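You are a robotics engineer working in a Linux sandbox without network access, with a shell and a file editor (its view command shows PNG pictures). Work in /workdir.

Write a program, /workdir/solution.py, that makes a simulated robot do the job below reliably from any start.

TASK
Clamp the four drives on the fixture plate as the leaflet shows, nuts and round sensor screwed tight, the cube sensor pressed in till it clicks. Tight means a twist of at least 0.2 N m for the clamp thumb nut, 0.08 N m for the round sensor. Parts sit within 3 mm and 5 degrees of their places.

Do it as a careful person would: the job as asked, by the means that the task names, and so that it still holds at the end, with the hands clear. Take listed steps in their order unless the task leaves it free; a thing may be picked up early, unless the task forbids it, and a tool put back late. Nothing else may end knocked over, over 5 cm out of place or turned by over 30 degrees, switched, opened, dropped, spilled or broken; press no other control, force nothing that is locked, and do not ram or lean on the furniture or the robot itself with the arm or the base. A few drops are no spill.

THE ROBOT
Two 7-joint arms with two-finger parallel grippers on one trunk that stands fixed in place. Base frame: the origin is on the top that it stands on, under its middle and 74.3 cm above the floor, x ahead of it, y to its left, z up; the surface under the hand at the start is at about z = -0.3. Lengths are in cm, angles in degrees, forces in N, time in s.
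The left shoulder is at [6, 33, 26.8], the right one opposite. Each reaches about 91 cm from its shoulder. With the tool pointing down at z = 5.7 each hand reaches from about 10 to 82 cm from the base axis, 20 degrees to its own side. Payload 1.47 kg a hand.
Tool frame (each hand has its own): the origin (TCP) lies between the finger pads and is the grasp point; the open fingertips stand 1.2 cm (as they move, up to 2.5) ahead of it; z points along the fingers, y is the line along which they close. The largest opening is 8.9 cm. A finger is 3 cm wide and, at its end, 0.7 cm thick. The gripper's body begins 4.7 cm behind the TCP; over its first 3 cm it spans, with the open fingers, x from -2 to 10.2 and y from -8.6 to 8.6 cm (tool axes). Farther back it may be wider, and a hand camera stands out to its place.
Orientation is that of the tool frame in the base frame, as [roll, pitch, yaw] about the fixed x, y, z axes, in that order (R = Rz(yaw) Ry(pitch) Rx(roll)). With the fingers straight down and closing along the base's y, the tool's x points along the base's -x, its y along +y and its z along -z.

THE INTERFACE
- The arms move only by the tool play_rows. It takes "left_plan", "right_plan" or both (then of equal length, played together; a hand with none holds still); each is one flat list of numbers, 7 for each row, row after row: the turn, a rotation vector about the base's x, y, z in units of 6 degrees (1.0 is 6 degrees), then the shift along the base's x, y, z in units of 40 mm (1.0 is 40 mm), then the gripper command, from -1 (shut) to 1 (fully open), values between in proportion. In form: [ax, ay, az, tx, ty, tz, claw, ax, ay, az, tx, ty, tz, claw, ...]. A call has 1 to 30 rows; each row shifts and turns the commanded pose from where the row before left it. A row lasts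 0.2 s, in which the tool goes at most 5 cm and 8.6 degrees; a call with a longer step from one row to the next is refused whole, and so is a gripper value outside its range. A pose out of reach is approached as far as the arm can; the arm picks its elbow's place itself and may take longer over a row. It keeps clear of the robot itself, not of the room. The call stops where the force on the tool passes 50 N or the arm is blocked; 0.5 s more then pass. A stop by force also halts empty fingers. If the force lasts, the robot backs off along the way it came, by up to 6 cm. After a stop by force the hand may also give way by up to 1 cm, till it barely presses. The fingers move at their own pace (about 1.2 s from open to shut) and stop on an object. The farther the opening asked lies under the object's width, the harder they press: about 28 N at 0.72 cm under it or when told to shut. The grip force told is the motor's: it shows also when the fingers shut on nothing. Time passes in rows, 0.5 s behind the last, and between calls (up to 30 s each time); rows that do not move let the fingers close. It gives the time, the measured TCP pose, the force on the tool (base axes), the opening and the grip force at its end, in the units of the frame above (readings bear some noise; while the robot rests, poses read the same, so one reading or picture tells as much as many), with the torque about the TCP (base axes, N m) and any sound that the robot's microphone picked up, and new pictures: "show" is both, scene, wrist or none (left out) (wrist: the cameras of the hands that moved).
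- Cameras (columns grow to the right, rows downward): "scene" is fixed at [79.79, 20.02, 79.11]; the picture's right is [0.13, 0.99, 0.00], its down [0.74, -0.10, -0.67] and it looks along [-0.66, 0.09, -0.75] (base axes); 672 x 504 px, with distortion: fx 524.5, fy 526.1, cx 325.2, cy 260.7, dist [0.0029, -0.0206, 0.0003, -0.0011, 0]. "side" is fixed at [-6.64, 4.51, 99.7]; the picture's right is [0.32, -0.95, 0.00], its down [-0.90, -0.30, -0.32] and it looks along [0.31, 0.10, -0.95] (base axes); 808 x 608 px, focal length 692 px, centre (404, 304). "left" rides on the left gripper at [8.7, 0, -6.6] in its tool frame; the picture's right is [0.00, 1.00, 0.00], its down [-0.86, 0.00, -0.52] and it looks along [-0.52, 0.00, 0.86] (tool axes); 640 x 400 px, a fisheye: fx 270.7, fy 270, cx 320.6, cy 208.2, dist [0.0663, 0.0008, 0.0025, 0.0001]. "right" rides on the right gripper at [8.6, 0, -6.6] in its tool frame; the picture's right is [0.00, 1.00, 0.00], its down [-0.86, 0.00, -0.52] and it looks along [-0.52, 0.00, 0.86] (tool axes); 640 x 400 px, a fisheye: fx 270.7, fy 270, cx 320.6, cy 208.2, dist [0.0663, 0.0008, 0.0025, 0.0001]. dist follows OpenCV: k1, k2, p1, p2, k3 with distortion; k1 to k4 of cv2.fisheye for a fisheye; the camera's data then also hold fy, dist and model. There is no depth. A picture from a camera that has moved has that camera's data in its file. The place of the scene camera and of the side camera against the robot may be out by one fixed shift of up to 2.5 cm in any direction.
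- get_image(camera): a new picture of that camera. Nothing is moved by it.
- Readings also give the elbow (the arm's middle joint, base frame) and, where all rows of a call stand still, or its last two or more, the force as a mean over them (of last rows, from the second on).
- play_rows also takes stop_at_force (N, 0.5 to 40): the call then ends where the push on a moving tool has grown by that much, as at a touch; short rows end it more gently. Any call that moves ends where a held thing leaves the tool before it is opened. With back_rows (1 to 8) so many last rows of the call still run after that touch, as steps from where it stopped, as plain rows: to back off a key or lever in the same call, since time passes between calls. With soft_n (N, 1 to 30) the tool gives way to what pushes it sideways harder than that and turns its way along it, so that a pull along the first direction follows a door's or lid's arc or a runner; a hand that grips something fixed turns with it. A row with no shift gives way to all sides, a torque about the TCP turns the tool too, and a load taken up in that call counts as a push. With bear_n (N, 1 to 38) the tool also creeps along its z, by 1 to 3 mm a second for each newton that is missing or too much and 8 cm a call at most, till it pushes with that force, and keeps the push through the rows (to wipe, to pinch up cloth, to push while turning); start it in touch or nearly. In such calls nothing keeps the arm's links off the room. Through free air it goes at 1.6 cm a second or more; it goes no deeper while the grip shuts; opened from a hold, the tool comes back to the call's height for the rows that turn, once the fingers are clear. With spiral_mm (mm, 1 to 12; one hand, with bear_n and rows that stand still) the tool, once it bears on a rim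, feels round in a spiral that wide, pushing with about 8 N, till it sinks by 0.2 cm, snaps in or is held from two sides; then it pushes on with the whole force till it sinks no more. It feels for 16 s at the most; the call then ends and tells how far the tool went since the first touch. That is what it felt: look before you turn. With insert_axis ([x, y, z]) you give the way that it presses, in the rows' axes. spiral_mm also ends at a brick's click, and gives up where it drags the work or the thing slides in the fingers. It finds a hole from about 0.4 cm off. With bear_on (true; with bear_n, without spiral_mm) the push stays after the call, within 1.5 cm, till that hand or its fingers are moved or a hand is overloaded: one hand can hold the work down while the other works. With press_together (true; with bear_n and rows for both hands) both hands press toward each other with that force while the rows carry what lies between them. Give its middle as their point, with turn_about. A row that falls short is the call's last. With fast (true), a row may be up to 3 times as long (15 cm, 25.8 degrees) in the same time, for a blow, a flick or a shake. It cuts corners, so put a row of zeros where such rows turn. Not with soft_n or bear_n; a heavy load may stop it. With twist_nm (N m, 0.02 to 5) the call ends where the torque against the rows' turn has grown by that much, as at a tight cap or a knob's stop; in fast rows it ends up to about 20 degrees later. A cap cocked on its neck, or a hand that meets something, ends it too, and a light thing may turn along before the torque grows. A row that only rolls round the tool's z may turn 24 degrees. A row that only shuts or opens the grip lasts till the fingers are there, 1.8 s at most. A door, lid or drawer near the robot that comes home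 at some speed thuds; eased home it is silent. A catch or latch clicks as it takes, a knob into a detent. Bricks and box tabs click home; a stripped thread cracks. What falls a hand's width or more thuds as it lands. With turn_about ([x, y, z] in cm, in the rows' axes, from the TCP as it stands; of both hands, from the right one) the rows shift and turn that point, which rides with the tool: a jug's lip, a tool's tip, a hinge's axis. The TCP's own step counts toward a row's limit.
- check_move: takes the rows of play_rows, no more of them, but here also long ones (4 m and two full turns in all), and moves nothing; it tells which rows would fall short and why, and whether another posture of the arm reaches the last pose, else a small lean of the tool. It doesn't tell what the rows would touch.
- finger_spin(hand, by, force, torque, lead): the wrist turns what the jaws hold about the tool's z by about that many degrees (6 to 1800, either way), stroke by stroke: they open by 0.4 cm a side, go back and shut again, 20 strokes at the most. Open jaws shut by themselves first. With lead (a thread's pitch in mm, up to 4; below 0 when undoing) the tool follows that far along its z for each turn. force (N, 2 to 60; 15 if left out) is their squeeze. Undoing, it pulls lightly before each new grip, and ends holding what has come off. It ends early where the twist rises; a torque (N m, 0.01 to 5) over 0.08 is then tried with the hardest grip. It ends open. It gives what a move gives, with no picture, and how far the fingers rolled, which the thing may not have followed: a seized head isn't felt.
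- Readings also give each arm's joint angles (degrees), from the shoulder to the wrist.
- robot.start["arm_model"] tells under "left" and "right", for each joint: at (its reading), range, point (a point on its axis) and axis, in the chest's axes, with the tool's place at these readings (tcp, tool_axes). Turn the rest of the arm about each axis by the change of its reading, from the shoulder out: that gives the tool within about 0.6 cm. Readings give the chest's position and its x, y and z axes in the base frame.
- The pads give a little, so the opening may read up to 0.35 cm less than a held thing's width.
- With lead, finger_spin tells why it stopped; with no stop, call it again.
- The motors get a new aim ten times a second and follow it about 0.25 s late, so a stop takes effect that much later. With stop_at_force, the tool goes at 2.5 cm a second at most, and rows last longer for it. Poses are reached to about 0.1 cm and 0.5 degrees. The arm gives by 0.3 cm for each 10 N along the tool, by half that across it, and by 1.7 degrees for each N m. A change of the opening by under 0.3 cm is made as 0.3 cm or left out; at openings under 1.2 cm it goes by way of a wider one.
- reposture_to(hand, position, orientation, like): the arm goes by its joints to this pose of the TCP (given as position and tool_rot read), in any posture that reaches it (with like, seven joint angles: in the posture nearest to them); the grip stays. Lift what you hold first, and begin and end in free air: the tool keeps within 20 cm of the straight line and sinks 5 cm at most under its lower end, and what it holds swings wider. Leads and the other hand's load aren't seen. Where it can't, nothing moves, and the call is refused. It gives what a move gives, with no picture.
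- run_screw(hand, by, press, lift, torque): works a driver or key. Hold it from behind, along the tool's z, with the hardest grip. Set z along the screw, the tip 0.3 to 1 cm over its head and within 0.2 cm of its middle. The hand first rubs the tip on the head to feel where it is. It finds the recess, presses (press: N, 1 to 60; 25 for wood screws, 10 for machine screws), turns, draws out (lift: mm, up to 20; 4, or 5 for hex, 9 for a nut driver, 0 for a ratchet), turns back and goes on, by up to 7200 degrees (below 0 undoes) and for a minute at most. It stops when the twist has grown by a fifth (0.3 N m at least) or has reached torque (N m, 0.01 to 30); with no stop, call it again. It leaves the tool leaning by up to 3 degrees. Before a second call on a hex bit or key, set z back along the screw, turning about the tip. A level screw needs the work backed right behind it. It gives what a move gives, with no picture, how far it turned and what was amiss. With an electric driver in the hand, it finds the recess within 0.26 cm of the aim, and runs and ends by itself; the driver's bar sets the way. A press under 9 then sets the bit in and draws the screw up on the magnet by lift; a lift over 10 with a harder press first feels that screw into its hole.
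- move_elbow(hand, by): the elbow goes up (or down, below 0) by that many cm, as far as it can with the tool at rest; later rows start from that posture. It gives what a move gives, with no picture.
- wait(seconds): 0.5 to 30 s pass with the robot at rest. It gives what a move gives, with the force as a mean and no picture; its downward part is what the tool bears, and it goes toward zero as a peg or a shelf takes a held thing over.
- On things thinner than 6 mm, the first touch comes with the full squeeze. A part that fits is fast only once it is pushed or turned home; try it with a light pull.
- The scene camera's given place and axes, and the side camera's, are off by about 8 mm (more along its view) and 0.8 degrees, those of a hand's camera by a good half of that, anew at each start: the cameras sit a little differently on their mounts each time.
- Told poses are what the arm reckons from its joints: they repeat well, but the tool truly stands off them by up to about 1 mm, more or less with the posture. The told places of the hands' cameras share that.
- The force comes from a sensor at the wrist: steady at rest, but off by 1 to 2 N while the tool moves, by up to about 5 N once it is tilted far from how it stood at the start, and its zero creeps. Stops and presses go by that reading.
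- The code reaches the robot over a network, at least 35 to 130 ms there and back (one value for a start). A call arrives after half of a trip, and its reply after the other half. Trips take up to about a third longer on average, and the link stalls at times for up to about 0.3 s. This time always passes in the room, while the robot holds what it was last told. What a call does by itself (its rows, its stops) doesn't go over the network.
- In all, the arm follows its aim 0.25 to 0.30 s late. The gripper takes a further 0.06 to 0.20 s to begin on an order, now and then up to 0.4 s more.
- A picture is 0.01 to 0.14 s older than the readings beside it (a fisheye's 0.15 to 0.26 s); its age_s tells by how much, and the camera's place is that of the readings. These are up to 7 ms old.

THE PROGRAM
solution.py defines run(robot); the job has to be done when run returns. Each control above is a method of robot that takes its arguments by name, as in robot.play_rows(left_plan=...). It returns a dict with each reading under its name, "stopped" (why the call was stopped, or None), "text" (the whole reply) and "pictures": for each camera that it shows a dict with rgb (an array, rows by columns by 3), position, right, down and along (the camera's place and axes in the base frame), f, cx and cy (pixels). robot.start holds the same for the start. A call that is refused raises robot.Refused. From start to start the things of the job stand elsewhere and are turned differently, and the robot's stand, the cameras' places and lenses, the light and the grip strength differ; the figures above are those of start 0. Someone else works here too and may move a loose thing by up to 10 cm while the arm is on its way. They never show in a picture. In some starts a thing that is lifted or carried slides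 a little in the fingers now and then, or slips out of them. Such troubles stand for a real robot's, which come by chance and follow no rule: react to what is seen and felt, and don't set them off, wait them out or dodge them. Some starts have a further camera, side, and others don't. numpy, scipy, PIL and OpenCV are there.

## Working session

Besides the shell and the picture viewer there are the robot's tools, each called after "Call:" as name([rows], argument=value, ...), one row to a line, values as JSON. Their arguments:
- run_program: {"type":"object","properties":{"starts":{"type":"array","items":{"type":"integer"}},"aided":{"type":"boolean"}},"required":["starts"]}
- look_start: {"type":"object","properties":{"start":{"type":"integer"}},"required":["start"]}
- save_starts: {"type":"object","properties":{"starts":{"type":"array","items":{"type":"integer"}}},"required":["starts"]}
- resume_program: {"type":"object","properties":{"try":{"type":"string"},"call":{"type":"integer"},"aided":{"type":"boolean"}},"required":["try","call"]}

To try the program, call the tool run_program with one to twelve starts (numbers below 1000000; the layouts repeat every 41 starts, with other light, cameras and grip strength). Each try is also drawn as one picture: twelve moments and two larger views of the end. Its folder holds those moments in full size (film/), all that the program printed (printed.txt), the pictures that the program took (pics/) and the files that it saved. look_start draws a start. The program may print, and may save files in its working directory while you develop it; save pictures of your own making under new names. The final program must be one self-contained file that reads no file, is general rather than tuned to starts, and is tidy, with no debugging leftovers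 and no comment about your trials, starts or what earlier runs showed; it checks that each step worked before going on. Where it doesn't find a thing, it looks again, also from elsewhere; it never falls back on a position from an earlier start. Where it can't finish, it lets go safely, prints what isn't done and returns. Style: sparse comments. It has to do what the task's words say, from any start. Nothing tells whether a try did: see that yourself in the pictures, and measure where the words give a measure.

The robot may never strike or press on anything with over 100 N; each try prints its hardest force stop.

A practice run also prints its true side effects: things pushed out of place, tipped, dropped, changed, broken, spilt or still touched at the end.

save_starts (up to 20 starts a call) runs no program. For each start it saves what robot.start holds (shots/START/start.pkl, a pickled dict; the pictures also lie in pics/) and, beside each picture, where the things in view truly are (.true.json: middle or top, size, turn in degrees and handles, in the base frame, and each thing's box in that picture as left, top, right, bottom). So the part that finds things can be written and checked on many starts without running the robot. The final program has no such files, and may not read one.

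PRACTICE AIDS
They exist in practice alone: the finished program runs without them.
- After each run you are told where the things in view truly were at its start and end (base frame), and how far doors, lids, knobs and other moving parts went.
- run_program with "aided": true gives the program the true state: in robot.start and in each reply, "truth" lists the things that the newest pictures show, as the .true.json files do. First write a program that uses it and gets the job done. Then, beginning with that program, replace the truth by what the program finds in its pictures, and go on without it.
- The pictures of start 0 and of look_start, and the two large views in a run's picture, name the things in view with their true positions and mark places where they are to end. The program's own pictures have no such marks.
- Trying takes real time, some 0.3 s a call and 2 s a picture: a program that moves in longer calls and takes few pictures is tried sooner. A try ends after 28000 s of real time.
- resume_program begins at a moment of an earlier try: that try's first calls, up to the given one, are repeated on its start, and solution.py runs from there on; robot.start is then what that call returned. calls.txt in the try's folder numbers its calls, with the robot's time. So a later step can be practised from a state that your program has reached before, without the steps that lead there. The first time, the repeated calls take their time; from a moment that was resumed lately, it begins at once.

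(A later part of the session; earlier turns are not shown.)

```bash
cd /workdir && cat src/a_geom.py src/b_arm.py src/c_shapes.py
```

```text
"""Builds the drive fixture: round sensor, combs, drives, sleeves, bar, nuts, cube sensor.

Lengths are in cm. A pose is a 4 x 4 matrix in the base frame unless it says otherwise.
"""
import copy
import functools
import itertools

import cv2
import numpy as np
from scipy import ndimage
from scipy.spatial.transform import Rotation

X, Y, Z = np.eye(3)
HANDS = ("left", "right")


# ---------------------------------------------------------------- geometry

def unit(v):
    v = np.asarray(v, float)
    return v / (np.linalg.norm(v, axis=-1, keepdims=True) + 1e-12)


def norm(v):
    return np.linalg.norm(v, axis=-1)


def pose(p=(0, 0, 0), R=np.eye(3)):
    T = np.eye(4)
    T[:3, :3], T[:3, 3] = R, p
    return T


def shift(x=0.0, y=0.0, z=0.0):
    return pose((x, y, z))


def turn(axis, degrees):
    return pose(R=Rotation.from_rotvec(unit(axis) * np.radians(degrees)).as_matrix())


def flat(x, y, z, yaw):
    return shift(x, y, z) @ turn(Z, yaw)


def inv(T):
    return pose(-T[:3, :3].T @ T[:3, 3], T[:3, :3].T)


def apply(T, P):
    return np.asarray(P, float) @ T[:3, :3].T + T[:3, 3]


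def about(point, T):
    return pose(point) @ T @ pose(-np.asarray(point))


def twist(x):
    return pose(x[:3], Rotation.from_rotvec(x[3:6]).as_matrix())


def untwist(T):
    return np.r_[T[:3, 3], Rotation.from_matrix(T[:3, :3]).as_rotvec()]


def yaw_of(T):
    return np.degrees(np.arctan2(T[1, 0], T[0, 0]))


def tilt_of(T):
    return np.degrees(np.arccos(np.clip(T[2, 2], -1, 1)))


def wrap(degrees, period=360.0):
    return (degrees + period / 2) % period - period / 2


def gap(A, B):
    """Distance and angle between two poses."""
    x = untwist(inv(A) @ B)
    return norm(x[:3]), np.degrees(norm(x[3:]))


def blend(A, B, share):
    return A @ twist(untwist(inv(A) @ B) * share)


DOWN = turn(Y, 180)
from a_geom import *  #dev


# ---------------------------------------------------------------- arm model

def spin(axis, angles):
    """Rotation matrices about a coordinate axis (1 is y, 2 is z)."""
    c, s = np.cos(angles), np.sin(angles)
    R = np.zeros(np.shape(angles) + (3, 3))
    i, j = (axis + 1) % 3, (axis + 2) % 3
    R[..., axis, axis], R[..., i, i], R[..., j, j], R[..., j, i], R[..., i, j] = 1, c, c, s, -s
    return R


def beads(a, b, radius, count):
    return np.c_[np.linspace(a, b, count), np.full(count, radius)]


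# Spheres (x, y, z, radius) that wrap each link, from its joint, with all joints at zero.
LINK_SPHERES = {
    0: beads((0, 0, 0), (0, -3, 0), 5.6, 2),
    1: np.r_[beads((0, -7, 0), (0, -7, 9), 5.3, 3), beads((0, -3, 12), (0, 0, 16), 5.3, 2)],
    2: np.r_[beads((0, 0, -8), (3, 0, -2), 5.0, 2), beads((5.25, 0, 0), (5.25, 3, 0), 5.0, 2)],
    3: np.r_[beads((0, 7, 0), (-6, 6, 8), 4.7, 3), beads((-7.75, 1, 10), (-7.75, 0, 15), 4.7, 2)],
    4: np.r_[beads((0, 0, -15), (0, -2, -11), 4.4, 2), beads((0, -6, -7), (0, -6, 0), 3.9, 3)],
    5: np.r_[beads((0, 0, 0), (-7.6, 0, -0.5), 4.7, 3), beads((-7.6, 0, 3), (-7.6, 0, 8), 4.4, 2)],
}
HAND_SPHERES = np.array([[0, 0, -13, 4.8], [0, 2, -8.5, 4.0], [0, -2, -8.5, 4.0], [8.7, 0, -8.2, 2.6],
                         [0, 6, -5.5, 2.6], [0, -6, -5.5, 2.6], [0, 0, -0.5, 3.3]])


class Arm:
    """Forward and inverse kinematics of one arm, from the model that the robot tells."""

    def __init__(self, model, chest):
        P, A = np.array(model["point"], float), unit(model["axis"])
        tool = pose(model["tcp"], np.array(model["tool_axes"]).T)
        for i, angle in enumerate(model["at"]):
            back = about(P[i], turn(A[i], -angle))
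            P[i + 1:], A[i + 1:], tool = apply(back, P[i + 1:]), A[i + 1:] @ back[:3, :3].T, back @ tool
        self.axis = np.abs(A).argmax(1)
        self.sign = np.sign(A[np.arange(7), self.axis])
        self.shoulder = P[0] + chest
        self.offsets = np.diff(np.r_[P, [tool[:3, 3]]], axis=0) * [1, 0, 1]
        self.tool = np.round(tool[:3, :3])
        self.low, self.high = np.array(model["range"], float).T

    def frames(self, Q):
        Q = np.radians(np.atleast_2d(Q)) * self.sign
        R, p = np.eye(3), np.tile(self.shoulder, (len(Q), 1))
        turns, points = [], [p]
        for i in range(7):
            R = R @ spin(self.axis[i], Q[:, i])
            p = p + R @ self.offsets[i]
            turns.append(R)
            points.append(p)
        return turns + [R @ self.tool], points

    def forward(self, q):
        R, p = self.frames(q)
        return pose(p[7][0], R[7][0])

    def spheres(self, Q):
        """Centres, radii and link numbers of the spheres that wrap the arm and its hand."""
        R, p = self.frames(Q)
        sets = {**LINK_SPHERES, 7: HAND_SPHERES}
        centres = [s[:, :3] @ R[k].transpose(0, 2, 1) + p[k][:, None] for k, s in sets.items()]
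        return (np.concatenate(centres, 1), np.concatenate([s[:, 3] for s in sets.values()]),
                np.concatenate([np.full(len(s), k) for k, s in sets.items()]))

    def slack(self, Q):
        return np.minimum(Q - self.low, self.high - Q)

    def solve(self, T, step=6.0):
        """All postures that reach a pose, sampled along the last joint."""
        q7 = np.tile(np.radians(np.arange(self.low[6] + 1, self.high[6], step)), 4)
        side, flip = (np.repeat(v, len(q7) // 4) for v in ([1, 1, -1, -1], [1, -1, 1, -1]))
        R7 = T[:3, :3] @ self.tool.T
        R6 = R7 @ spin(2, -q7)
        reach = T[:3, 3] - R7 @ self.offsets[6] - R6 @ self.offsets[5] - self.shoulder
        upper, fore = self.offsets[1] + self.offsets[2], self.offsets[3]
        with np.errstate(invalid="ignore"):
            bend = np.arccos(((reach ** 2).sum(1) - upper @ upper - fore @ fore) / (2 * norm(upper) * norm(fore)))
            q4 = bend + np.arctan2(upper[0], upper[2]) - np.arctan2(fore[0], fore[2])
            a = upper @ spin(1, q4) + fore
            b = np.einsum("nji,nj->ni", R6, reach)
            q6 = side * np.arccos(a[:, 2] / np.hypot(b[:, 0], b[:, 2])) - np.arctan2(b[:, 0], b[:, 2])
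            b = np.einsum("nij,nj->ni", spin(1, q6), b)
            q5 = np.arctan2(a[:, 1], a[:, 0]) - np.arctan2(b[:, 1], b[:, 0])
            R3 = R6 @ spin(1, -q6) @ spin(2, -q5) @ spin(1, -q4)
            q2 = flip * np.arccos(R3[:, 2, 2])
        q1 = np.arctan2(flip * R3[:, 1, 2], flip * R3[:, 0, 2])
        q3 = np.arctan2(flip * R3[:, 2, 1], -flip * R3[:, 2, 0])
        Q = np.degrees(np.c_[q1, q2, q3, q4, q5, q6, q7]) * self.sign
        Q = wrap(Q[np.isfinite(Q).all(1)])
        return Q[self.slack(Q).min(1) > 0]

    def follow(self, Q, T, rounds=3):
        """The nearest postures that reach a pose close by."""
        Q = np.array(np.atleast_2d(Q), float)
        for _ in range(rounds):
            R, p = self.frames(Q)
            axes = np.stack([R[i][:, :, self.axis[i]] * self.sign[i] for i in range(7)], 1)
            J = np.concatenate([np.cross(axes, p[7][:, None] - np.stack(p[:7], 1)) / 30, axes], 2)
            miss = np.c_[(T[:3, 3] - p[7]) / 30, Rotation.from_matrix(T[:3, :3] @ R[7].transpose(0, 2, 1)).as_rotvec()]
            Q += np.degrees(J @ np.linalg.solve(J.transpose(0, 2, 1) @ J + 1e-4 * np.eye(6), miss[..., None]))[..., 0]
        return Q, norm(miss) < 0.01
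from b_arm import *  #dev


# ---------------------------------------------------------------- shapes of the parts

class Solid:
    """A convex piece between two polygons with equally many corners."""

    def __init__(self, low, high, paint, drawn="all"):
        self.low, self.high = low, high = np.asarray(low, float), np.asarray(high, float)
        self.paint, self.drawn = paint, drawn
        self.centre = np.r_[low, high].mean(0)
        self.radius = norm(np.r_[low, high] - self.centre).max()
        lid = np.cross(low[1] - low[0], low[2] - low[1])
        normals = unit(np.r_[np.cross(np.roll(low, -1, 0) - low, high - low), [lid, lid]])
        points = np.r_[low, low[:1], high[:1]]
        self.normals = normals * np.sign(((points - self.centre) * normals).sum(1))[:, None]
        self.levels = (self.normals * points).sum(1)

    def moved(self, T):
        return Solid(apply(T, self.low), apply(T, self.high), self.paint, self.drawn)

    def holds(self, P):
        return (P @ self.normals.T <= self.levels).all(1)

    def hides(self, P, eye, margin=0.0):
        sight, away = eye - P, eye - self.centre
        hidden = (sight @ away) ** 2 > (sight ** 2).sum(1) * (away @ away - (self.radius + 2 * margin) ** 2)
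        if not hidden.any():
            return hidden
        room, rate = self.levels + margin - 0.01 - P[hidden] @ self.normals.T, sight[hidden] @ self.normals.T + 1e-9
        enter = np.where(rate < 0, room / rate, 0).max(1, initial=0)
        leave = np.where(rate > 0, room / rate, 1).min(1, initial=1)
        hidden[hidden] = enter < leave
        return hidden

    def edges(self):
        n, N = len(self.low), self.normals
        for i in range(n if self.drawn else 0):
            yield self.high[i], self.high[(i + 1) % n], N[i], N[-1]
            if self.drawn != "top":
                yield self.low[i], self.high[i], N[i], N[(i - 1) % n]
            if self.drawn == "all":
                yield self.low[i], self.low[(i + 1) % n], N[i], N[-2]

    def skin(self, spacing):
        """Scattered points of the surface and their normals."""
        a, b, c, d = self.low, np.roll(self.low, -1, 0), np.roll(self.high, -1, 0), self.high
        triangles = np.concatenate([np.stack(np.broadcast_arrays(*t), 1)
                                    for t in ((a, b, c), (a, c, d), (a, b, a.mean(0)), (c, d, d.mean(0)))])
        normals = np.r_[self.normals[:-2], self.normals[:-2], np.repeat(self.normals[-2:], len(a), 0)]
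        area = np.cumsum(norm(np.cross(triangles[:, 1] - triangles[:, 0], triangles[:, 2] - triangles[:, 0]))) / 2
        index = np.searchsorted(area, np.arange(0, area[-1], spacing ** 2))
        shares = np.random.default_rng(0).dirichlet([1, 1, 1], len(index))
        return np.einsum("nk,nkj->nj", shares, triangles[index]), normals[index]


def prism(outline, z0, z1, paint, drawn="all"):
    outline = np.asarray(outline, float)
    return Solid(*(np.c_[outline, np.full(len(outline), z)] for z in (z0, z1)), paint, drawn)


def block(x0, x1, y0, y1, z0, z1, paint, drawn="all"):
    return prism([(x0, y0), (x1, y0), (x1, y1), (x0, y1)], z0, z1, paint, drawn)


def rod(radius, z0, z1, paint, drawn="all", at=(0, 0), sides=32):
    angles = np.arange(sides) * 2 * np.pi / sides
    return prism(radius * np.c_[np.cos(angles), np.sin(angles)] + at, z0, z1, paint, drawn)


def rail(axis, start, end, profile, paint):
    """A profile drawn out along x (axis 0) or y (axis 1)."""
    return Solid(*(np.insert(np.array(profile, float), axis, v, 1) for v in (start, end)), paint)


class Shape:
    """Edge and surface samples of a part, and the coarse bodies (centre, half size, round) that bound it."""

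    def __init__(self, solids, spacing, bodies=None, is_round=False):
        self.solids, self.spacing, self.is_round = solids, spacing, is_round
        self.corners = np.concatenate([np.r_[s.low, s.high] for s in solids])
        low, high = self.corners.min(0), self.corners.max(0)
        self.centre, self.half = (low + high) / 2, (high - low) / 2
        self.bodies = bodies or [(self.centre, self.half, is_round)]
        rows, paints, skins, skin_paints = [], [], [], []
        for solid in solids:
            others = [s for s in solids if s is not solid]
            for a, b, n1, n2 in solid.edges():
                count = max(1, round(norm(b - a) / spacing))
                P = a + np.outer((np.arange(count) + 0.5) / count, b - a)
                P = P[~self.seam(P, n1, n2, [s for s in others if s.paint == solid.paint])]
                rows += [(*p, *((b - a) / count), *n1, *n2) for p in P]
                paints += [solid.paint] * len(P)
            P, N = solid.skin(1.6 * spacing)
            bare = ~np.any([s.holds(P + 0.004 * N) for s in others] + [np.zeros(len(P), bool)], 0)
            skins.append(np.c_[P, N][bare])
            skin_paints += [solid.paint] * bare.sum()
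        self.points, self.steps, self.n1, self.n2 = np.split(np.array(rows), 4, 1)
        self.smooth = (self.n1 * self.n2).sum(1) > 0.9
        self.skin, self.skin_normals = np.split(np.concatenate(skins), 2, 1)
        self.paints, self.skin_paints = np.array(paints), np.array(skin_paints)

    @staticmethod
    def seam(P, n1, n2, others):
        """Where a face runs on flush into another piece, so that no edge shows."""
        def inside(offset):
            return np.any([s.holds(P + 0.02 * offset) for s in others] + [np.zeros(len(P), bool)], 0)
        return (inside(n1 - n2) | inside(n2 - n1)) & ~inside(n1 + n2)

    def hides(self, P, eye):
        hidden = np.zeros(len(P), bool)
        near = norm(np.cross(unit(eye - P), self.centre - P)) < norm(self.half)
        if near.any():
            hidden[near] = np.any([s.hides(P[near], eye) for s in self.solids], 0)
        return hidden


PLATE_TOP, STUD_X, STUD_TOP, COLLAR_TOP = 1.2, 7.2, 11.25, 1.5
BOSS, BOSS_TOP, BOSS_STUD_TOP = (7.4, -5.2), 2.4, 2.9
POCKET_Y, RIM_TOP = 4.8, 1.6
SLOTS, SLOT_FLOOR = (-3.9, -1.3, 1.3, 3.9), 0.6
SLEEVE_LENGTH, BAR_THICKNESS, CLIP_TOP = 7.35, 1.2, 1.6
RACK_FLOOR, BOARD_TOP, PEGS = 0.6, 0.6, ((-2.8, 6.2), (2.8, 6.2))
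# The leaflet's order, toward the round sensor.
DRIVES = ("red", "yellow", "blue", "green")


def plate_shape():
    solids = [block(-9, 9, -6.8, 6.8, 0, PLATE_TOP, "pale", "top"), rod(1.0, PLATE_TOP, BOSS_TOP, "steel", at=BOSS),
              rod(0.25, BOSS_TOP, BOSS_STUD_TOP, "steel", "", BOSS, 8)]
    bodies = [((0, 0, RIM_TOP / 2), (9, 6.8, RIM_TOP / 2), False), ((*BOSS, BOSS_TOP / 2), (1, 1, BOSS_TOP / 2), True)]
    for side in (-1, 1):
        at = (side * STUD_X, 0)
        solids += [rod(1.25, PLATE_TOP, COLLAR_TOP, "steel", at=at), rod(0.4, COLLAR_TOP, STUD_TOP, "steel", "upper", at)]
        bodies.append(((*at, STUD_TOP / 2), (0.4, 0.4, STUD_TOP / 2), True))
        for axis, length, inner in ((0, 5.75, 1.05), (1, 1.45, 5.35)):
            profile = np.array([(0, PLATE_TOP), (0.4, PLATE_TOP), (0.4, RIM_TOP), (0.15, RIM_TOP), (0, RIM_TOP - 0.15)])
            wall = rail(axis, -length, length, profile + [inner, 0], "steel")
            solids += [wall.moved(flat(0, side * POCKET_Y, 0, yaw)) for yaw in (0, 180)]
    return Shape(solids, 0.25, bodies)


def comb_shape():
    solids = [rail(0, -5.3, 5.3, [(-1, 0), (-0.25, 0), (-0.25, 2.75), (-0.5, 3), (-1, 3)], "cream"),
              block(-5.3, 5.3, -0.25, 1, 0, SLOT_FLOOR, "cream")]
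    for x in (-2.6, 0, 2.6):
        tooth = np.array([(-0.88, SLOT_FLOOR), (0.88, SLOT_FLOOR), (0.88, 2.75), (0.64, 3), (-0.64, 3), (-0.88, 2.75)])
        solids.append(rail(1, -0.25, 1, tooth + [x, 0], "cream"))
    for side in (-1, 1):
        tooth = np.array([(4.32, SLOT_FLOOR), (5.3, SLOT_FLOOR), (5.3, 3), (4.56, 3), (4.32, 2.75)])
        solids.append(rail(1, -0.25, 1, tooth * [side, 1], "cream"))
    return Shape(solids, 0.2)


def bar_shape():
    top = BAR_THICKNESS
    wall = rail(0, -1.13, 1.13, [(0.83, top), (1.13, top), (1.13, CLIP_TOP), (0.83, CLIP_TOP)], "dark")
    return Shape([block(-8.6, 8.6, -1.5, 1.5, top - 0.03, top, "pale", "top"),
                  block(-8.6, 8.6, -1.5, 1.5, 0, top - 0.03, "steel", "")]
                 + [rod(0.5, top, top + 0.005, "hole", "top", (x, 0)) for x in (-STUD_X, STUD_X)]
                 + [wall.moved(turn(Z, yaw)) for yaw in (0, 90, 180, 270)], 0.2,
                 [((0, 0, top / 2), (8.6, 1.5, top / 2), False), ((0, 0, CLIP_TOP / 2), (1.13, 1.13, CLIP_TOP / 2), False)])


def drive_shape(paint):
    return Shape([block(-0.34, 0.34, -5, 5, 0, 7, paint), block(-0.348, -0.34, -2.8, 2.8, 1.7, 5, "label", ""),
                  block(-0.22, 0.22, 5, 5.008, 0.8, 5.2, "hole", "")], 0.25)


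SHAPES = {
    "plate": plate_shape(),
    "comb": comb_shape(),
    "bar": bar_shape(),
    "sleeve": Shape([rod(0.9, 0, SLEEVE_LENGTH, "black"), rod(0.5, -0.005, SLEEVE_LENGTH + 0.005, "hole")],
                    0.15, is_round=True),
    "nut": Shape([rod(0.8, 0, 0.7, "brass"), rod(1.33, 0.7, 1.9, "brass"), rod(0.44, -0.005, 1.905, "hole")],
                 0.12, is_round=True),
    "round": Shape([rod(0.94, 0, 0.8, "brass", sides=6), rod(0.79, 0.8, 2.5, "steel"), rod(0.815, 1.25, 2.15, "red"),
                    rod(0.26, 2.5, 3.1, "brass", sides=16)], 0.1, is_round=True),
    "cube": Shape([block(-0.785, 0.785, -0.785, 0.785, 0, 1.585, "purple"), rod(0.26, 1.6, 2.2, "brass", sides=16)], 0.1),
    "board": Shape([block(-5, 5, -9, 9, 0, BOARD_TOP, "dark")], 0.4,
                   [((0, 0, BOARD_TOP / 2), (5, 9, BOARD_TOP / 2), False)] + [((*p, 1.1), (0.4, 0.4, 1.1), True) for p in PEGS]),
    "rack": Shape([block(-5.5, 5.5, -6, 6, 0, RACK_FLOOR, "dark"), block(-4.75, 4.75, -5.5, 5.5, RACK_FLOOR, 2.4, "dark", "")],
                  0.4, [((0, 0, 0.3), (5.5, 6, 0.3), False), ((0, 0, 1.2), (4.75, 5.5, 1.2), False)]),
    **{colour: drive_shape("brass" if colour == "yellow" else colour) for colour in DRIVES},
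}

FULL_OPENING = 8.9


def tip_reach(opening):
    """How far the fingertips stand ahead of the TCP; they swing forward as they close."""
    return np.sqrt(5.5 ** 2 - (opening / 2 - 0.9) ** 2) - 3.07


def finger_solids(opening):
    y, z = opening / 2, tip_reach(opening)
    finger = [block(-1.5, 1.5, y, y + 0.7, z - 3.8, z, "dark"), block(-1.3, 1.3, y + 0.7, y + 1.35, z - 4.5, z - 1.2, "dark", ""),
              block(-1.9, 1.9, y - 0.3, y + 6, z - 8, z - 3.7, "dark", "")]
    return finger + [s.moved(turn(Z, 180)) for s in finger]


def pads_shape(opening):
    """The fingertips, of which only the silhouette shows."""
    y, z = opening / 2, tip_reach(opening)
    finger = [block(-1.42, 1.42, y, y + 0.2, z - 3.2, z - 0.15, "dark", "upper"),
              block(-1.47, 1.47, y + 0.2, y + 0.7, z - 1.1, z - 0.11, "dark", "upper"),
              block(-1.47, 1.47, y + 0.2, y + 1.3, z - 4, z - 1.1, "dark", "")]
    shape = Shape(finger + [s.moved(turn(Z, 180)) for s in finger], 0.1)
    shape.smooth[:] = True
    return shape


def shell(low, high, spacing):
    """Points on the faces of a box."""
    axes = [np.linspace(a, b, int(np.ceil((b - a) / spacing)) + 1) for a, b in zip(low, high)]
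    P = np.stack(np.meshgrid(*axes), -1).reshape(-1, 3)
    return P[(np.isclose(P, low) | np.isclose(P, high)).any(1)]


@functools.lru_cache(None)
def hand_points(openings):
    """Points on the fingers, and on the rest of the hand, in the tool frame."""
    fingers, links = [], []
    for opening in openings:
        y, z = opening / 2, tip_reach(opening)
        fingers += [shell((-1.45, y, z - 3.8), (1.45, y + 0.7, z - 0.03), 0.7),
                    shell((-1.3, y + 1.35, z - 4.5), (1.3, y + 1.35, z - 1.2), 0.7)]
        links += [shell((-1.5, y + out, z - back), (1.5, y + out, z - back), 0.75)
                  for out, back in ((1.8, 4.5), (2.4, 5.1), (3, 5.7), (3.7, 6), (4.4, 6.3), (5.1, 6.5), (5.1, 7.5))]
    fingers, links = np.concatenate(fingers), np.concatenate(links)
    rest = [links, links * [1, -1, 1], shell((-2.2, -5.3, -8), (2.2, 5.3, -4.7), 1.1),
            shell((-4.3, -5, -16), (3.6, 5, -9), 1.5), shell((7, -1.6, -10), (10.3, 1.6, -6), 1.1),
            np.linspace((4, 0, -13), (7, 0, -9), 5)]
    return np.r_[fingers, fingers * [1, -1, 1]], np.concatenate(rest)
```

```bash
cd /workdir && cat src/d_vision.py
```

```text
from c_shapes import *  #dev


# ---------------------------------------------------------------- pictures

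BENCH_COLOUR = np.array([110.0, 135.0, 155.0])


def paint_masks(rgb):
    """For each paint, the pixels of a white-balanced picture that may show it."""
    r, g, b = np.moveaxis(np.log(rgb + 8), -1, 0)
    warm, cool, light = r - g, b - g, rgb.max(-1)
    grey = (np.abs(warm) < 0.13) & (np.abs(cool) < 0.17) & (cool - warm < 0.19)
    dark = (light < 88) & (np.abs(warm) < 0.25) & (np.abs(cool) < 0.2) & ((cool - warm < 0.22) | (light < 50))
    return {
        "bench": (warm < -0.07) & (cool > 0.03) & (cool < 0.27) & (cool - warm > 0.17) & (light > 55),
        "pale": grey & (light > 75),
        "cream": (warm > -0.09) & (warm < 0.15) & (cool > -0.25) & (cool - warm < 0.1) & (light > 45),
        "label": (np.abs(warm) < 0.2) & (np.abs(cool) < 0.25),
        "dark": dark,
        "black": dark & (light < 52),
        "red": (warm > 0.33) & (cool > -0.4) & (cool < 0.25),
        "brass": (warm > -0.06) & (warm < 0.42) & (cool < np.where(light > 200, -0.15, -0.33)) & (light > 35),
        "green": (warm < -0.2) & (cool < -0.12) & (light > 35),
        "blue": (cool > 0.3) & (warm < 0.02) & (light > 45),
        "purple": (warm > 0.1) & (cool > 0.18) & (cool > 0.8 * warm) & (light > 38),
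    }


class View:
    """A picture from a hand's fisheye camera, with what of the robot stood in it."""

    def __init__(self, picture, hand):
        self.hand, self.rgb = hand, picture["rgb"]
        axes = Rotation.from_matrix(np.c_[picture["right"], picture["down"], picture["along"]]).as_matrix()
        self.told = pose(picture["position"], axes)
        self.focal = np.array([picture["f"], picture["fy"]])
        self.middle = np.array([picture["cx"], picture["cy"]]) - 0.5
        self.bend = np.r_[1, picture["dist"]][::-1]
        self.tool, self.fingers = hand.pose, finger_solids(hand.opening)
        self.load = hand.load and (hand.load, hand.pose @ hand.held)
        self.spheres = []
        for side in (hand, hand.other):
            C, r, link = side.arm.spheres(side.joints)
            self.spheres += list(np.c_[C[0], r][(link < 5) | (side is not hand)]) + list(beads(C[0, 0], C[0, 0] - 24 * Z, 5.5, 5))

    @property
    def camera(self):
        return self.told @ self.hand.mount

    @property
    def eye(self):
        return self.camera[:3, 3]

    def image(self):
        burnt = np.clip((self.rgb.min(-1, keepdims=True) - 215.0) / 30, 0, 1)
        gains = self.hand.gains + burnt * (self.hand.gains.mean() - self.hand.gains)
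        return cv2.GaussianBlur(np.float32(self.rgb * gains), (0, 0), 0.6)

    def masks(self):
        return paint_masks(self.image)

    def project(self, P):
        L = apply(inv(self.camera), P)
        aside = np.hypot(L[..., 0], L[..., 1]) + 1e-12
        angle = np.arctan2(aside, L[..., 2])
        return L[..., :2] * (angle * np.polyval(self.bend, angle ** 2) / aside)[..., None] * self.focal + self.middle

    def rays(self, pixels):
        """Sight lines in the camera's axes."""
        v = (pixels - self.middle) / self.focal
        angle = radius = norm(v) + 1e-12
        for _ in range(15):
            angle = radius / np.polyval(self.bend, angle ** 2)
        return np.c_[v * (np.sin(angle) / radius)[:, None], np.cos(angle)]

    def frames(self, pixels):
        return (pixels > 2).all(-1) & (pixels < np.array(self.rgb.shape[1::-1]) - 3).all(-1) & (norm(pixels - self.middle) < 305)

    def lookup(self, mask, pixels):
        column, row = np.moveaxis(np.clip(pixels + 0.5, 0, np.array(mask.shape[::-1]) - 1).astype(int), -1, 0)
        return mask[row, column]

    def sees(self, P, others=(), margin=0.0):
        """Which points lie in the picture, hidden neither by the robot nor by the given (part, pose) pairs."""
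        seen, eye, back = self.frames(self.project(P)), self.eye, inv(self.tool)
        for solid in self.fingers:
            seen[seen] = ~solid.hides(apply(back, P[seen]), apply(back, eye), margin)
        sight, spheres = P[seen] - eye, np.array(self.spheres)
        ahead = unit(sight) @ (spheres[:, :3] - eye).T
        seen[seen] = ~((ahead > 0) & (ahead < norm(sight)[:, None])
                       & (norm(spheres[:, :3] - eye) ** 2 - ahead ** 2 < spheres[:, 3] ** 2)).any(1)
        for part, T in others:
            seen[seen] = ~part.shape.hides(apply(inv(T), P[seen]), apply(inv(T), eye))
        return seen

    def open_area(self):
        """The pixels that show the room rather than the robot."""
        rows, columns = self.rgb.shape[:2]
        pixels = np.stack(np.meshgrid(np.arange(1.5, columns, 4), np.arange(1.5, rows, 4)), -1)
        area = self.frames(pixels)
        area[area] = self.sees(apply(self.camera, 80 * self.rays(pixels[area])), [self.load] if self.load else [], 0.5)
        return np.kron(area, np.ones((4, 4), bool))

    def shows(self, paints, pixels):
        """1 where a pixel shows its paint, 0 where it does not, NaN for paints that mirror or vanish."""
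        shown = np.full(len(pixels), np.nan)
        for paint in set(paints) & set(self.masks):
            shown[paints == paint] = self.lookup(self.masks[paint], pixels[paints == paint])
        return shown


# ---------------------------------------------------------------- fitting a shape to pictures

class Outline:
    """The edges of a shape that a view shows, and the picture's edges found across each of them."""

    def __init__(self, view, shape, T, others, reach):
        eye = apply(inv(T), view.eye)
        sight = unit(eye - shape.points)
        f1, f2 = (sight * shape.n1).sum(1), (sight * shape.n2).sum(1)
        rim = f1 * f2 < 0
        seen = rim | ((np.minimum(f1, f2) > 0.1) & ~shape.smooth)
        lifted = shape.points + 0.02 * unit(shape.n1 + shape.n2)
        seen[seen] = view.sees(apply(T, lifted[seen]), others)
        seen[seen] = ~shape.hides(lifted[seen], eye)
        self.count = seen.sum()
        if not self.count:
            return
        P, centre, rim = apply(T, shape.points[seen]), apply(T, shape.centre), rim[seen]
        self.pixels = pixels = view.project(P)
        slopes = np.stack([view.project(P + 0.01 * axis) - pixels for axis in (X, Y, Z)], -1) / 0.01
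        along = np.einsum("nij,nj->ni", slopes, shape.steps[seen] @ T[:3, :3].T)
        across = unit(along)[:, ::-1] * [1, -1]
        rate = np.einsum("ni,nij->nj", across, slopes)
        outward = np.sign((rate * ((shape.n1 + shape.n2)[seen] @ T[:3, :3].T)).sum(1, keepdims=True))
        self.across = across = across * outward
        self.rates = np.c_[rate, np.cross(P - centre, rate)] * outward
        self.weights = np.minimum(norm(along), 4) / 4 * np.where(rim, 1, 0.5) * np.where(shape.paints[seen] == "steel", 0.5, 1)

        span = int(np.clip(reach * norm(rate).max() + 4, 5, 45))
        spots = pixels[:, None] + np.arange(-span, span + 0.1, 0.5)[:, None] * across[:, None]
        colours = np.mean([cv2.remap(view.image, np.float32(spots + side * unit(along)[:, None]), None, cv2.INTER_CUBIC,
                                     borderMode=cv2.BORDER_REPLICATE) for side in (-1, 0, 1)], 0)
        step = norm(colours[:, 4:] - colours[:, :-4])
        before, here, after = step[:, :-2], step[:, 1:-1], step[:, 2:]
        contrast = np.where((here > before) & (here >= after), here / (norm(colours[:, 3:-3]) + 60), 0)
        best = np.argsort(-contrast, 1)[:, :3 + span // 3]
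        before, here, after, contrast = (np.take_along_axis(a, best, 1) for a in (before, here, after, contrast))
        self.offsets = (best + 3 + np.clip((after - before) / (4 * here - 2 * before - 2 * after + 1e-6), -1, 1)) / 2 - span
        inside = pixels[:, None] + (self.offsets - 1.6)[..., None] * across[:, None]
        wrong = view.shows(np.repeat(shape.paints[seen], best.shape[1]), inside.reshape(-1, 2)).reshape(best.shape) == 0
        self.trust = contrast ** 2 / (contrast ** 2 + 0.07 ** 2) * np.where(wrong, 0.35, 1) * (0.7 + np.minimum(contrast, 0.3))

    def agreement(self, x, blur):
        return self.trust * np.exp(-0.5 * ((self.offsets - (self.rates @ x)[:, None]) / blur) ** 2)

    def votes(self, moves, blur):
        """How well the edges agree after each of many small moves."""
        grid = np.arange(-46, 47)
        table = (self.trust[..., None] * np.exp(-0.5 * ((self.offsets[..., None] - grid) / blur) ** 2)).max(1)
        index = np.clip(np.float32(self.rates) @ np.float32(moves.T) + 46.5, 0, 92).astype(np.intp)
        return self.weights @ np.take_along_axis(table, index, 1)


class Fit:
    """A shape's pose refined on pictures. `spread` has the expected errors as columns of shift and turn."""

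    def __init__(self, views, shape, T, spread, others=()):
        self.pose, self.edges, self.paint, self.evidence, self.total = T, 0.0, 0.0, 0.0, 0.0
        sizes = norm(spread[:3].T) + norm(spread[3:].T) * shape.half.max()
        used = np.zeros(len(sizes))
        for stage, (reach, blurs) in enumerate(((2.5 * sizes.max(), (2.5, 2, 1.5)), (0.1, (2, 1.4, 1, 1)), (0, (1, 0.7, 0.7)))):
            self.outlines = outlines = [o for o in (Outline(v, shape, self.pose, others, reach) for v in views) if o.count]
            if not outlines:
                return
            u = np.zeros(len(sizes))
            if stage == 0:
                tries = np.random.default_rng(0).normal(0, 1, (1200, len(u))) * np.linspace(0, 1.6, 1200)[:, None]
                tries *= sizes > 0.25 * sizes.max()
                votes = sum(o.votes(tries @ spread.T, 1.8) for o in outlines)
                u = tries[np.argmax(votes * (1 - 0.012 * (tries ** 2).sum(1)))]
            for blur in np.repeat(blurs, 2):
                H, g = np.eye(len(u)), -used
                for o in outlines:
                    share = o.agreement(spread @ u, blur)
                    share = share / (share.sum(1, keepdims=True) + 0.15) * o.weights[:, None] / blur ** 2
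                    J = o.rates @ spread
                    H, g = H + J.T @ (J * share.sum(1, keepdims=True)), g + J.T @ (share * o.offsets).sum(1)
                u = np.linalg.solve(H, g)
            used = used + u
            self.pose = about(apply(self.pose, shape.centre), twist(spread @ u)) @ self.pose
        self.evidence = sum(o.weights.sum() for o in outlines)
        self.edges = sum(o.weights @ o.agreement(spread @ u, 1.0).max(1) for o in outlines) / self.evidence
        shown = painted(views, shape, self.pose, others)
        self.paint = shown.sum() / (len(shown) + 1)
        self.total = (self.edges - 0.3) * self.evidence + 0.3 * (shown - 0.3).sum()

    @property
    def score(self):
        return self.edges * self.paint


def painted(views, shape, T, others):
    """For each visible point of the surface, whether it has the right colour."""
    shown = []
    for view in views:
        eye = apply(inv(T), view.eye)
        lifted = shape.skin + 0.02 * shape.skin_normals
        seen = (unit(eye - shape.skin) * shape.skin_normals).sum(1) > 0.3
        seen[seen] = view.sees(apply(T, lifted[seen]), others)
        seen[seen] = ~shape.hides(lifted[seen], eye)
        shown += list(view.shows(shape.skin_paints[seen], view.project(apply(T, shape.skin[seen]))))
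    return np.array(shown)[np.isfinite(shown)]


def leeway(aside, up, tilt, yaw, axes=np.eye(3)):
    """A spread for Fit, from cm and degrees."""
    return np.kron(np.eye(2), axes) * np.r_[np.broadcast_to(aside, 2), up, np.radians(np.r_[np.broadcast_to(tilt, 2), yaw])]


# ---------------------------------------------------------------- calibrating the hand cameras

def balance_white(views):
    """Gains that give the bench its usual colour."""
    pixels = np.concatenate([cv2.blur(v.rgb, (5, 5))[v.open_area][::23] for v in views]).astype(float)
    r, g, b = np.log(pixels + 8).T
    bench = (b - r > 0.1) & (b - r < 0.8) & (np.abs(b - g - 0.4 * (b - r)) < 0.1) & (pixels[:, 1] > 75)
    tint = b - r
    counts, bins = np.histogram(tint[bench], np.arange(0.1, 0.8, 0.01))
    counts = ndimage.gaussian_filter1d(counts.astype(float), 2.0)
    peaks = np.flatnonzero((counts == ndimage.maximum_filter1d(counts, 9)) & (counts > 0.2 * counts.max()))
    return BENCH_COLOUR / np.median(pixels[bench & (np.abs(tint - bins[peaks[-1]]) < 0.05)], 0)


def match_views(views):
    """Spots seen in two views: both views' numbers and both sight lines."""
    sift, spots = cv2.SIFT_create(1500, contrastThreshold=0.012, enable_precise_upscale=True), []
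    for view in views:
        mask = cv2.erode(np.uint8(view.open_area), np.ones((17, 17)))
        keys, looks = sift.detectAndCompute(cv2.cvtColor(view.rgb, cv2.COLOR_RGB2GRAY), mask)
        small = np.array([k.size < 8 for k in keys])
        spots.append((view.rays(np.array([k.pt for k in keys]))[small], np.sqrt(looks / looks.sum(1, keepdims=True))[small]))
    matches = []
    for i, j in itertools.combinations(range(len(views)), 2):
        (a, looks_a), (b, looks_b) = spots[i], spots[j]
        planes = unit(np.cross(a @ views[i].told[:3, :3].T, views[j].eye - views[i].eye))
        alike = np.where(np.abs(planes @ views[j].told[:3, :3] @ b.T) < 0.07, looks_a @ looks_b.T, 0)
        best, (second, first) = alike.argmax(1), np.partition(alike, -2, 1)[:, -2:].T
        good = (alike.argmax(0)[best] == np.arange(len(a))) & (first > 0.9) & (1 - first < 0.55 * (1 - second))
        matches += [(i, j, *a[k], *b[best[k]]) for k in np.flatnonzero(good)]
    matches = np.array(matches)
    return matches[:, :2].T.astype(int), np.stack([matches[:, 2:5], matches[:, 5:]])


def adjust_mounts(views, numbers, rays, anchors):
    """Sets each camera's place on its hand so that matched sight lines meet; gives the points where they do.

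    `anchors` has for each hand a point, in the told and in the true camera's axes.
    """
    hands = list(dict.fromkeys(v.hand for v in views))
    owner, told = np.array([hands.index(v.hand) for v in views]), np.array([v.told for v in views])
    prior = np.array([0.3, 0.3, 0.7, 0.007, 0.007, 0.007] * len(hands) + ([0.04] * 3 + [0.0006] * 3) * len(views))
    x, rows = np.zeros(len(prior)), np.arange(numbers.shape[1])

    def lines(nudge):
        moves = x.reshape(-1, 6)
        C = (told @ [twist(m + nudge) for m in moves[owner] + moves[len(hands):]])[numbers]
        return list(zip(C[..., :3, 3], np.einsum("snij,snj->sni", C[..., :3, :3], rays)))

    def miss(first, second):
        na, nb = np.cross(second[0] - first[0], first[1]), np.cross(second[0] - first[0], second[1])
        return (na * second[1]).sum(1) / np.hypot(norm(na), norm(nb)) * views[0].focal[0]

    for blur in (8, 4, 2, 1, 0.6, 0.4, 0.4, 0.4):
        first, second = lines(0)
        errors, J = miss(first, second), np.zeros((len(rows), len(x)))
        for k, nudge in enumerate(np.eye(6) * 1e-5):
            moved = lines(nudge)
            for view, changed in zip(numbers, (miss(moved[0], second), miss(first, moved[1]))):
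                for slot in (owner[view], len(hands) + view):
                    J[rows, 6 * slot + k] += (changed - errors) / 1e-5
        weights = 1 / (1 + (errors / blur) ** 2) ** 2 / blur ** 2
        H, g = J.T @ (J * weights[:, None]) + np.diag(prior ** -2), J.T @ (weights * errors) + x / prior ** 2
        for hand, (given, seen) in anchors.items():
            own = slice(6 * hands.index(hand), 6 * hands.index(hand) + 6)
            A = np.c_[np.eye(3), np.cross(np.eye(3), seen).T] / 0.015
            H[own, own] += A.T @ A
            g[own] += A.T @ (apply(twist(x[own]), seen) - given) / 0.015
        x -= np.linalg.solve(H, g)
    for hand, move in zip(hands, x.reshape(-1, 6)):
        hand.mount = twist(move)
    (p, a), (q, b) = lines(0)
    normal = np.cross(a, b)
    depth = (np.cross(q - p, b) * normal).sum(1) / (norm(normal) ** 2 + 1e-9)
    return (p + a * depth[:, None])[(np.abs(errors) < 0.8) & (norm(normal) > 0.15) & (depth > 5)]


def calibrate(views):
    """Finds both cameras' colour gains and true places; gives points of the room that the views share."""
    numbers, rays = match_views(views)
    adjust_mounts(views, numbers, rays, {})
    anchors = {}
    for hand in {v.hand for v in views}:
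        own = [v for v in views if v.hand is hand]
        hand.gains = balance_white(own)
        still = copy.copy(own[-1])
        still.rgb, still.fingers = np.mean([v.rgb for v in own], 0), []
        found = Fit([still], pads_shape(hand.opening), still.tool, leeway(0.15, 0.35, 0.1, 0.1, still.tool[:3, :3]))
        if found.edges > 0.6:
            anchors[hand] = (inv(still.told) @ still.tool)[:3, 3], (inv(still.camera) @ found.pose)[:3, 3]
    return adjust_mounts(views, numbers, rays, anchors)
```

```bash
cd /workdir && cat src/f_world.py src/g_motion.py
```

```text
from d_vision import *  #dev


# ---------------------------------------------------------------- what stands where

class Part:
    def __init__(self, kind, name):
        self.kind, self.name, self.shape = kind, name, SHAPES[kind]
        self.pose = None
        self.seat = None

    @property
    def centre(self):
        return apply(self.pose, self.shape.centre)

    def distance(self, P):
        local = apply(inv(self.pose), P)
        return np.min([body_distance(local - centre, half, is_round) for centre, half, is_round in self.shape.bodies], 0)


def body_distance(P, half, is_round):
    excess = np.abs(P) - half
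    if is_round:
        excess = np.stack([np.hypot(P[..., 0], P[..., 1]) - half[0], excess[..., 2]], -1)
    return norm(np.maximum(excess, 0)) + np.minimum(excess.max(-1), 0)


# The bench is mapped on a grid; rows run along x and columns along y.
CELL = 0.4
GRID_LOW = np.array([-6.0, -36.0])
GRID = np.stack(np.meshgrid(np.arange(-6, 66, CELL), np.arange(-36, 96, CELL), indexing="ij"), -1)
CLUTTER_HEIGHT, LEAFLET_WIDTH, LEAFLET_HEIGHT, LEAFLET_LEAN = 4.0, 42.0, 26.5, 30.0
# The robot's mast and the feet of its arms: pose, half size, round.
ROBOT_BODIES = [(shift(0, 0, 4), (5.6, 5.6, 4.5), True), (shift(-1.8, 0, 9.8), (9.4, 2.8, 1.5), False),
                (shift(0, 0, 11) @ turn(Y, -15.3) @ shift(z=40), (2.4, 2.4, 40), True),
                (shift(-15, 0, 85), (12, 16, 14), False)]
for _y in (-33, 33):
    ROBOT_BODIES += [(shift(6, _y, 11), (5.2, 5.2, 11), True), (shift(5, _y, 0), (8.5, 6.5, 1.2), False)]


class World:
    """The known parts, the leaflets, and a map of whatever else stands on the bench."""

    def __init__(self):
        self.parts = []
        self.level = -0.5
        self.leaflets = [(flat(40, 0, 0, 0), np.inf)]
        self.clutter = self.bare = None

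    def placed(self, without=()):
        return [p for p in self.parts if p.pose is not None and p not in without]

    def around(self, part):
        return [(p, p.pose) for p in self.placed([part])]

    @staticmethod
    def robot_distance(P):
        return np.min([body_distance(apply(inv(T), P), half, r) for T, half, r in ROBOT_BODIES], 0)

    def leaflet_distance(self, P):
        height, lean, d = P[..., 2] - self.level, np.radians(LEAFLET_LEAN), np.inf
        for foot, half_width in self.leaflets:
            L = apply(inv(foot), P)
            d = np.minimum(d, np.maximum(height * np.sin(lean) - L[..., 0] * np.cos(lean), np.abs(L[..., 1]) - half_width))
        return np.maximum(d, height - LEAFLET_HEIGHT)

    def distance(self, P, without=(), within=6.0):
        """From points to the nearest thing on the bench; exact only up to `within`."""
        height, d = P[..., 2] - self.level, self.leaflet_distance(P)
        if self.clutter is None:
            return np.minimum(d, height - STUD_TOP - 1)
        low = height < STUD_TOP + 2 + within
        if not low.any():
            return d
        P, height = P[low], height[low]
        aside = ndimage.map_coordinates(self.clutter, ((P[:, :2] - GRID_LOW) / CELL).T, order=1, mode="nearest")
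        near = np.maximum(aside, height - CLUTTER_HEIGHT)
        for part in self.placed(without):
            close = norm(P - part.centre) < norm(part.shape.half) + within
            if close.any():
                near[close] = np.minimum(near[close], part.distance(P[close]))
        d[low] = np.minimum(d[low], near)
        return d
from f_world import *  #dev


# ---------------------------------------------------------------- moving the arms

class Trouble(Exception):
    """A step did not go as planned."""


class Hand:
    """One arm with its gripper and camera."""

    def __init__(self, robot, name, readings, world):
        self.robot, self.name, self.readings, self.world = robot, name, readings, world
        self.arm = Arm(robot.start["arm_model"][name], np.array(robot.start["chest position"]))
        self.other = None
        self.asked = FULL_OPENING
        self.mount, self.gains = np.eye(4), np.ones(3)
        self.load = None
        self.held = None

    def read(self, key):
        return np.array(self.readings[f"{self.name}_{key}"], float)

    @property
    def pose(self):
        return pose(self.read("position"), Rotation.from_euler("xyz", self.read("tool_rot"), degrees=True).as_matrix())

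    @property
    def joints(self):
        return self.read("joint angles")

    @property
    def opening(self):
        return float(self.read("gripper_width"))

    def call(self, control, **arguments):
        reply = getattr(self.robot, control)(**arguments)
        self.readings.update(reply)
        return reply

    def play(self, steps, **options):
        """Plays rows given as turn (degrees) and shift (cm)."""
        claw = float(np.clip(2 * self.asked / FULL_OPENING - 1, -1, 1))
        rows = np.c_[np.array(steps, float) / [6, 6, 6, 4, 4, 4], np.full(len(steps), claw)]
        for first in range(0, len(rows), 30):
            reply = self.call("play_rows", **{f"{self.name}_plan": rows[first:first + 30].ravel().tolist()}, **options)
            if reply["stopped"]:
                break
        return reply

    def steps_to(self, T, speed=15.0):
        here = self.pose
        step = np.r_[Rotation.from_matrix(T[:3, :3] @ here[:3, :3].T).as_rotvec(degrees=True), T[:3, 3] - here[:3, 3]]
        count = int(np.ceil(max(norm(step[:3]) / 8, norm(step[3:]) / (0.2 * speed), 1)))
        return [step / count] * count

    def line(self, T, speed=15.0, **options):
        return self.play(self.steps_to(T, speed), **options)

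    def grip(self, opening):
        self.asked = opening
        return self.play([np.zeros(6)])

    def rest(self, seconds=0.5):
        self.call("wait", seconds=seconds)
        return self.read("wrist_force")

    def clearance(self, Q, in_transit=False):
        """The least room round the arm in each posture; in transit the hand and its load count in full."""
        C, r, link = self.arm.spheres(Q)
        if in_transit:
            extra = beads((0, -self.opening / 2, 0), (0, self.opening / 2, 0), 2.5, 2)
            if self.load is not None:
                shape = self.load.shape
                P = apply(self.held, shell(shape.centre - shape.half, shape.centre + shape.half, 3.0))
                extra = np.r_[extra, np.c_[P, np.full(len(P), 0.5)]]
            R, p = self.arm.frames(Q)
            C = np.concatenate([C, extra[:, :3] @ R[7].transpose(0, 2, 1) + p[7][:, None]], 1)
            r, link = np.r_[r, extra[:, 3]], np.r_[link, np.full(len(extra), 8)]

        def between(mine, centres, radii):
            return (norm(C[:, mine, None] - centres[:, None]) - r[mine, None] - radii).min((1, 2))

        out = (link >= 2) & ((link < 7) | in_transit)
        P = C[:, out]
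        room = np.minimum(np.minimum(self.world.distance(P), P[..., 2] - self.world.level), self.world.robot_distance(P))
        far, far_radii, _ = self.other.arm.spheres(self.other.joints)
        return np.min([(room - r[out]).min(1), between(link >= 2, far, far_radii) - 1.5,
                       between(link >= 4, C[:, link <= 1], r[link <= 1]) + 0.5,
                       between(link >= 7, C[:, (link == 2) | (link == 3)], r[(link == 2) | (link == 3)])], 0)

    def strain(self, Q):
        """How poor each posture is; infinite where it cannot be used."""
        room, slack = self.clearance(Q), self.arm.slack(Q)
        cost = (2 * np.maximum(0, 4.5 - room) ** 2 + (np.maximum(0, 1 - slack / 25) ** 2).sum(1) * 8
                + (Q[:, 2] / 70) ** 2 + (Q[:, 4] / 90) ** 2 + 10 * np.maximum(0, 1 - np.abs(Q[:, 5]) / 25) ** 2
                + np.maximum(0, (55 - Q[:, 3]) / 8) ** 2)
        return np.where((room > 1.2) & (slack.min(1) > 3), cost, np.inf)

    def postures(self, poses, start=None):
        """Postures at the first pose from which straight moves lead through the others, and their strain."""
        first = self.arm.solve(poses[0]) if start is None else np.array([start])
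        if start is None and len(first):
            strain = self.strain(first)
            first = first[np.argsort(strain)[:min(30, np.isfinite(strain).sum())]]
        if not len(first):
            return first, np.zeros(0)
        Q, passed, reached = first, [first], np.ones(len(first), bool)
        for A, B in zip(poses, poses[1:]):
            distance, angle = gap(A, B)
            count = int(max(distance / 5, angle / 15)) + 1
            for i in range(count):
                Q, ok = self.arm.follow(Q, blend(A, B, (i + 1) / count))
                reached &= ok
                passed.append(Q)
        strain = np.where(reached, self.strain(np.concatenate(passed)).reshape(len(passed), -1).max(0), np.inf)
        return first[np.isfinite(strain)], strain[np.isfinite(strain)]

    def route(self, goal):
        """Postures through which the joints can go straight to a goal, or None."""
        start = self.joints
        need = min(1.5, self.clearance(np.array([start, goal]), True).min() - 0.3)

        def free(a, b):
            return self.clearance(np.linspace(a, b, int(np.abs(a - b).max() / 3) + 3), True).min() > need

        if free(start, goal):
            return [goal]
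        rng = np.random.default_rng(0)
        vias = start + rng.uniform(0, 1, (400, 1)) * (goal - start) + rng.normal(0, 1, (400, 7)) * rng.uniform(5, 50, (400, 1))
        vias = vias[(self.arm.slack(vias).min(1) > 8) & (self.clearance(vias, True) > 4)]
        vias = vias[np.argsort(norm(vias - start) + norm(vias - goal))][:80]
        outs, ins = [], []
        for via in vias:
            leaves, arrives = free(start, via), free(via, goal)
            if leaves and arrives:
                return [via, goal]
            outs += [via] * int(leaves)
            ins += [via] * int(arrives)
        return next(([a, b, goal] for a, b in itertools.product(outs[:10], ins[:10]) if free(a, b)), None)

    def reposture(self, q):
        T = self.arm.forward(q)
        angles = Rotation.from_matrix(T[:3, :3]).as_euler("xyz", degrees=True)
        try:
            self.call("reposture_to", hand=self.name, position=T[:3, 3].tolist(), orientation=angles.tolist(), like=q.tolist())
        except self.robot.Refused:
            return False
        return np.abs(self.joints - q).max() < 15

    def travel(self, poses):
        """Goes through free air to the first pose, in a posture that suits the straight moves through the others."""
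        Q, strain = self.postures(poses)
        for _ in range(5):
            if not len(Q):
                break
            best = Q[np.argmin(strain + np.abs(Q - self.joints).max(1) / 60)]
            route = self.route(best)
            if route and all(self.reposture(q) for q in route):
                return
            unlike = np.abs(Q - best).max(1) > 15
            Q, strain = Q[unlike], strain[unlike]
        raise Trouble(f"the {self.name} arm finds no way to {poses[0][:3, 3].round()}")

    def park(self):
        """Swings the arm out to its own side, clear of the work."""
        goal = np.array([-75, -35, 0, 110, 0, 105, np.clip(self.joints[6], -100, 100)], float)
        if np.abs(self.joints - goal).max() > 15:
            route = self.route(goal)
            if not (route and all(self.reposture(q) for q in route)):
                raise Trouble(f"the {self.name} arm cannot leave the work")
```

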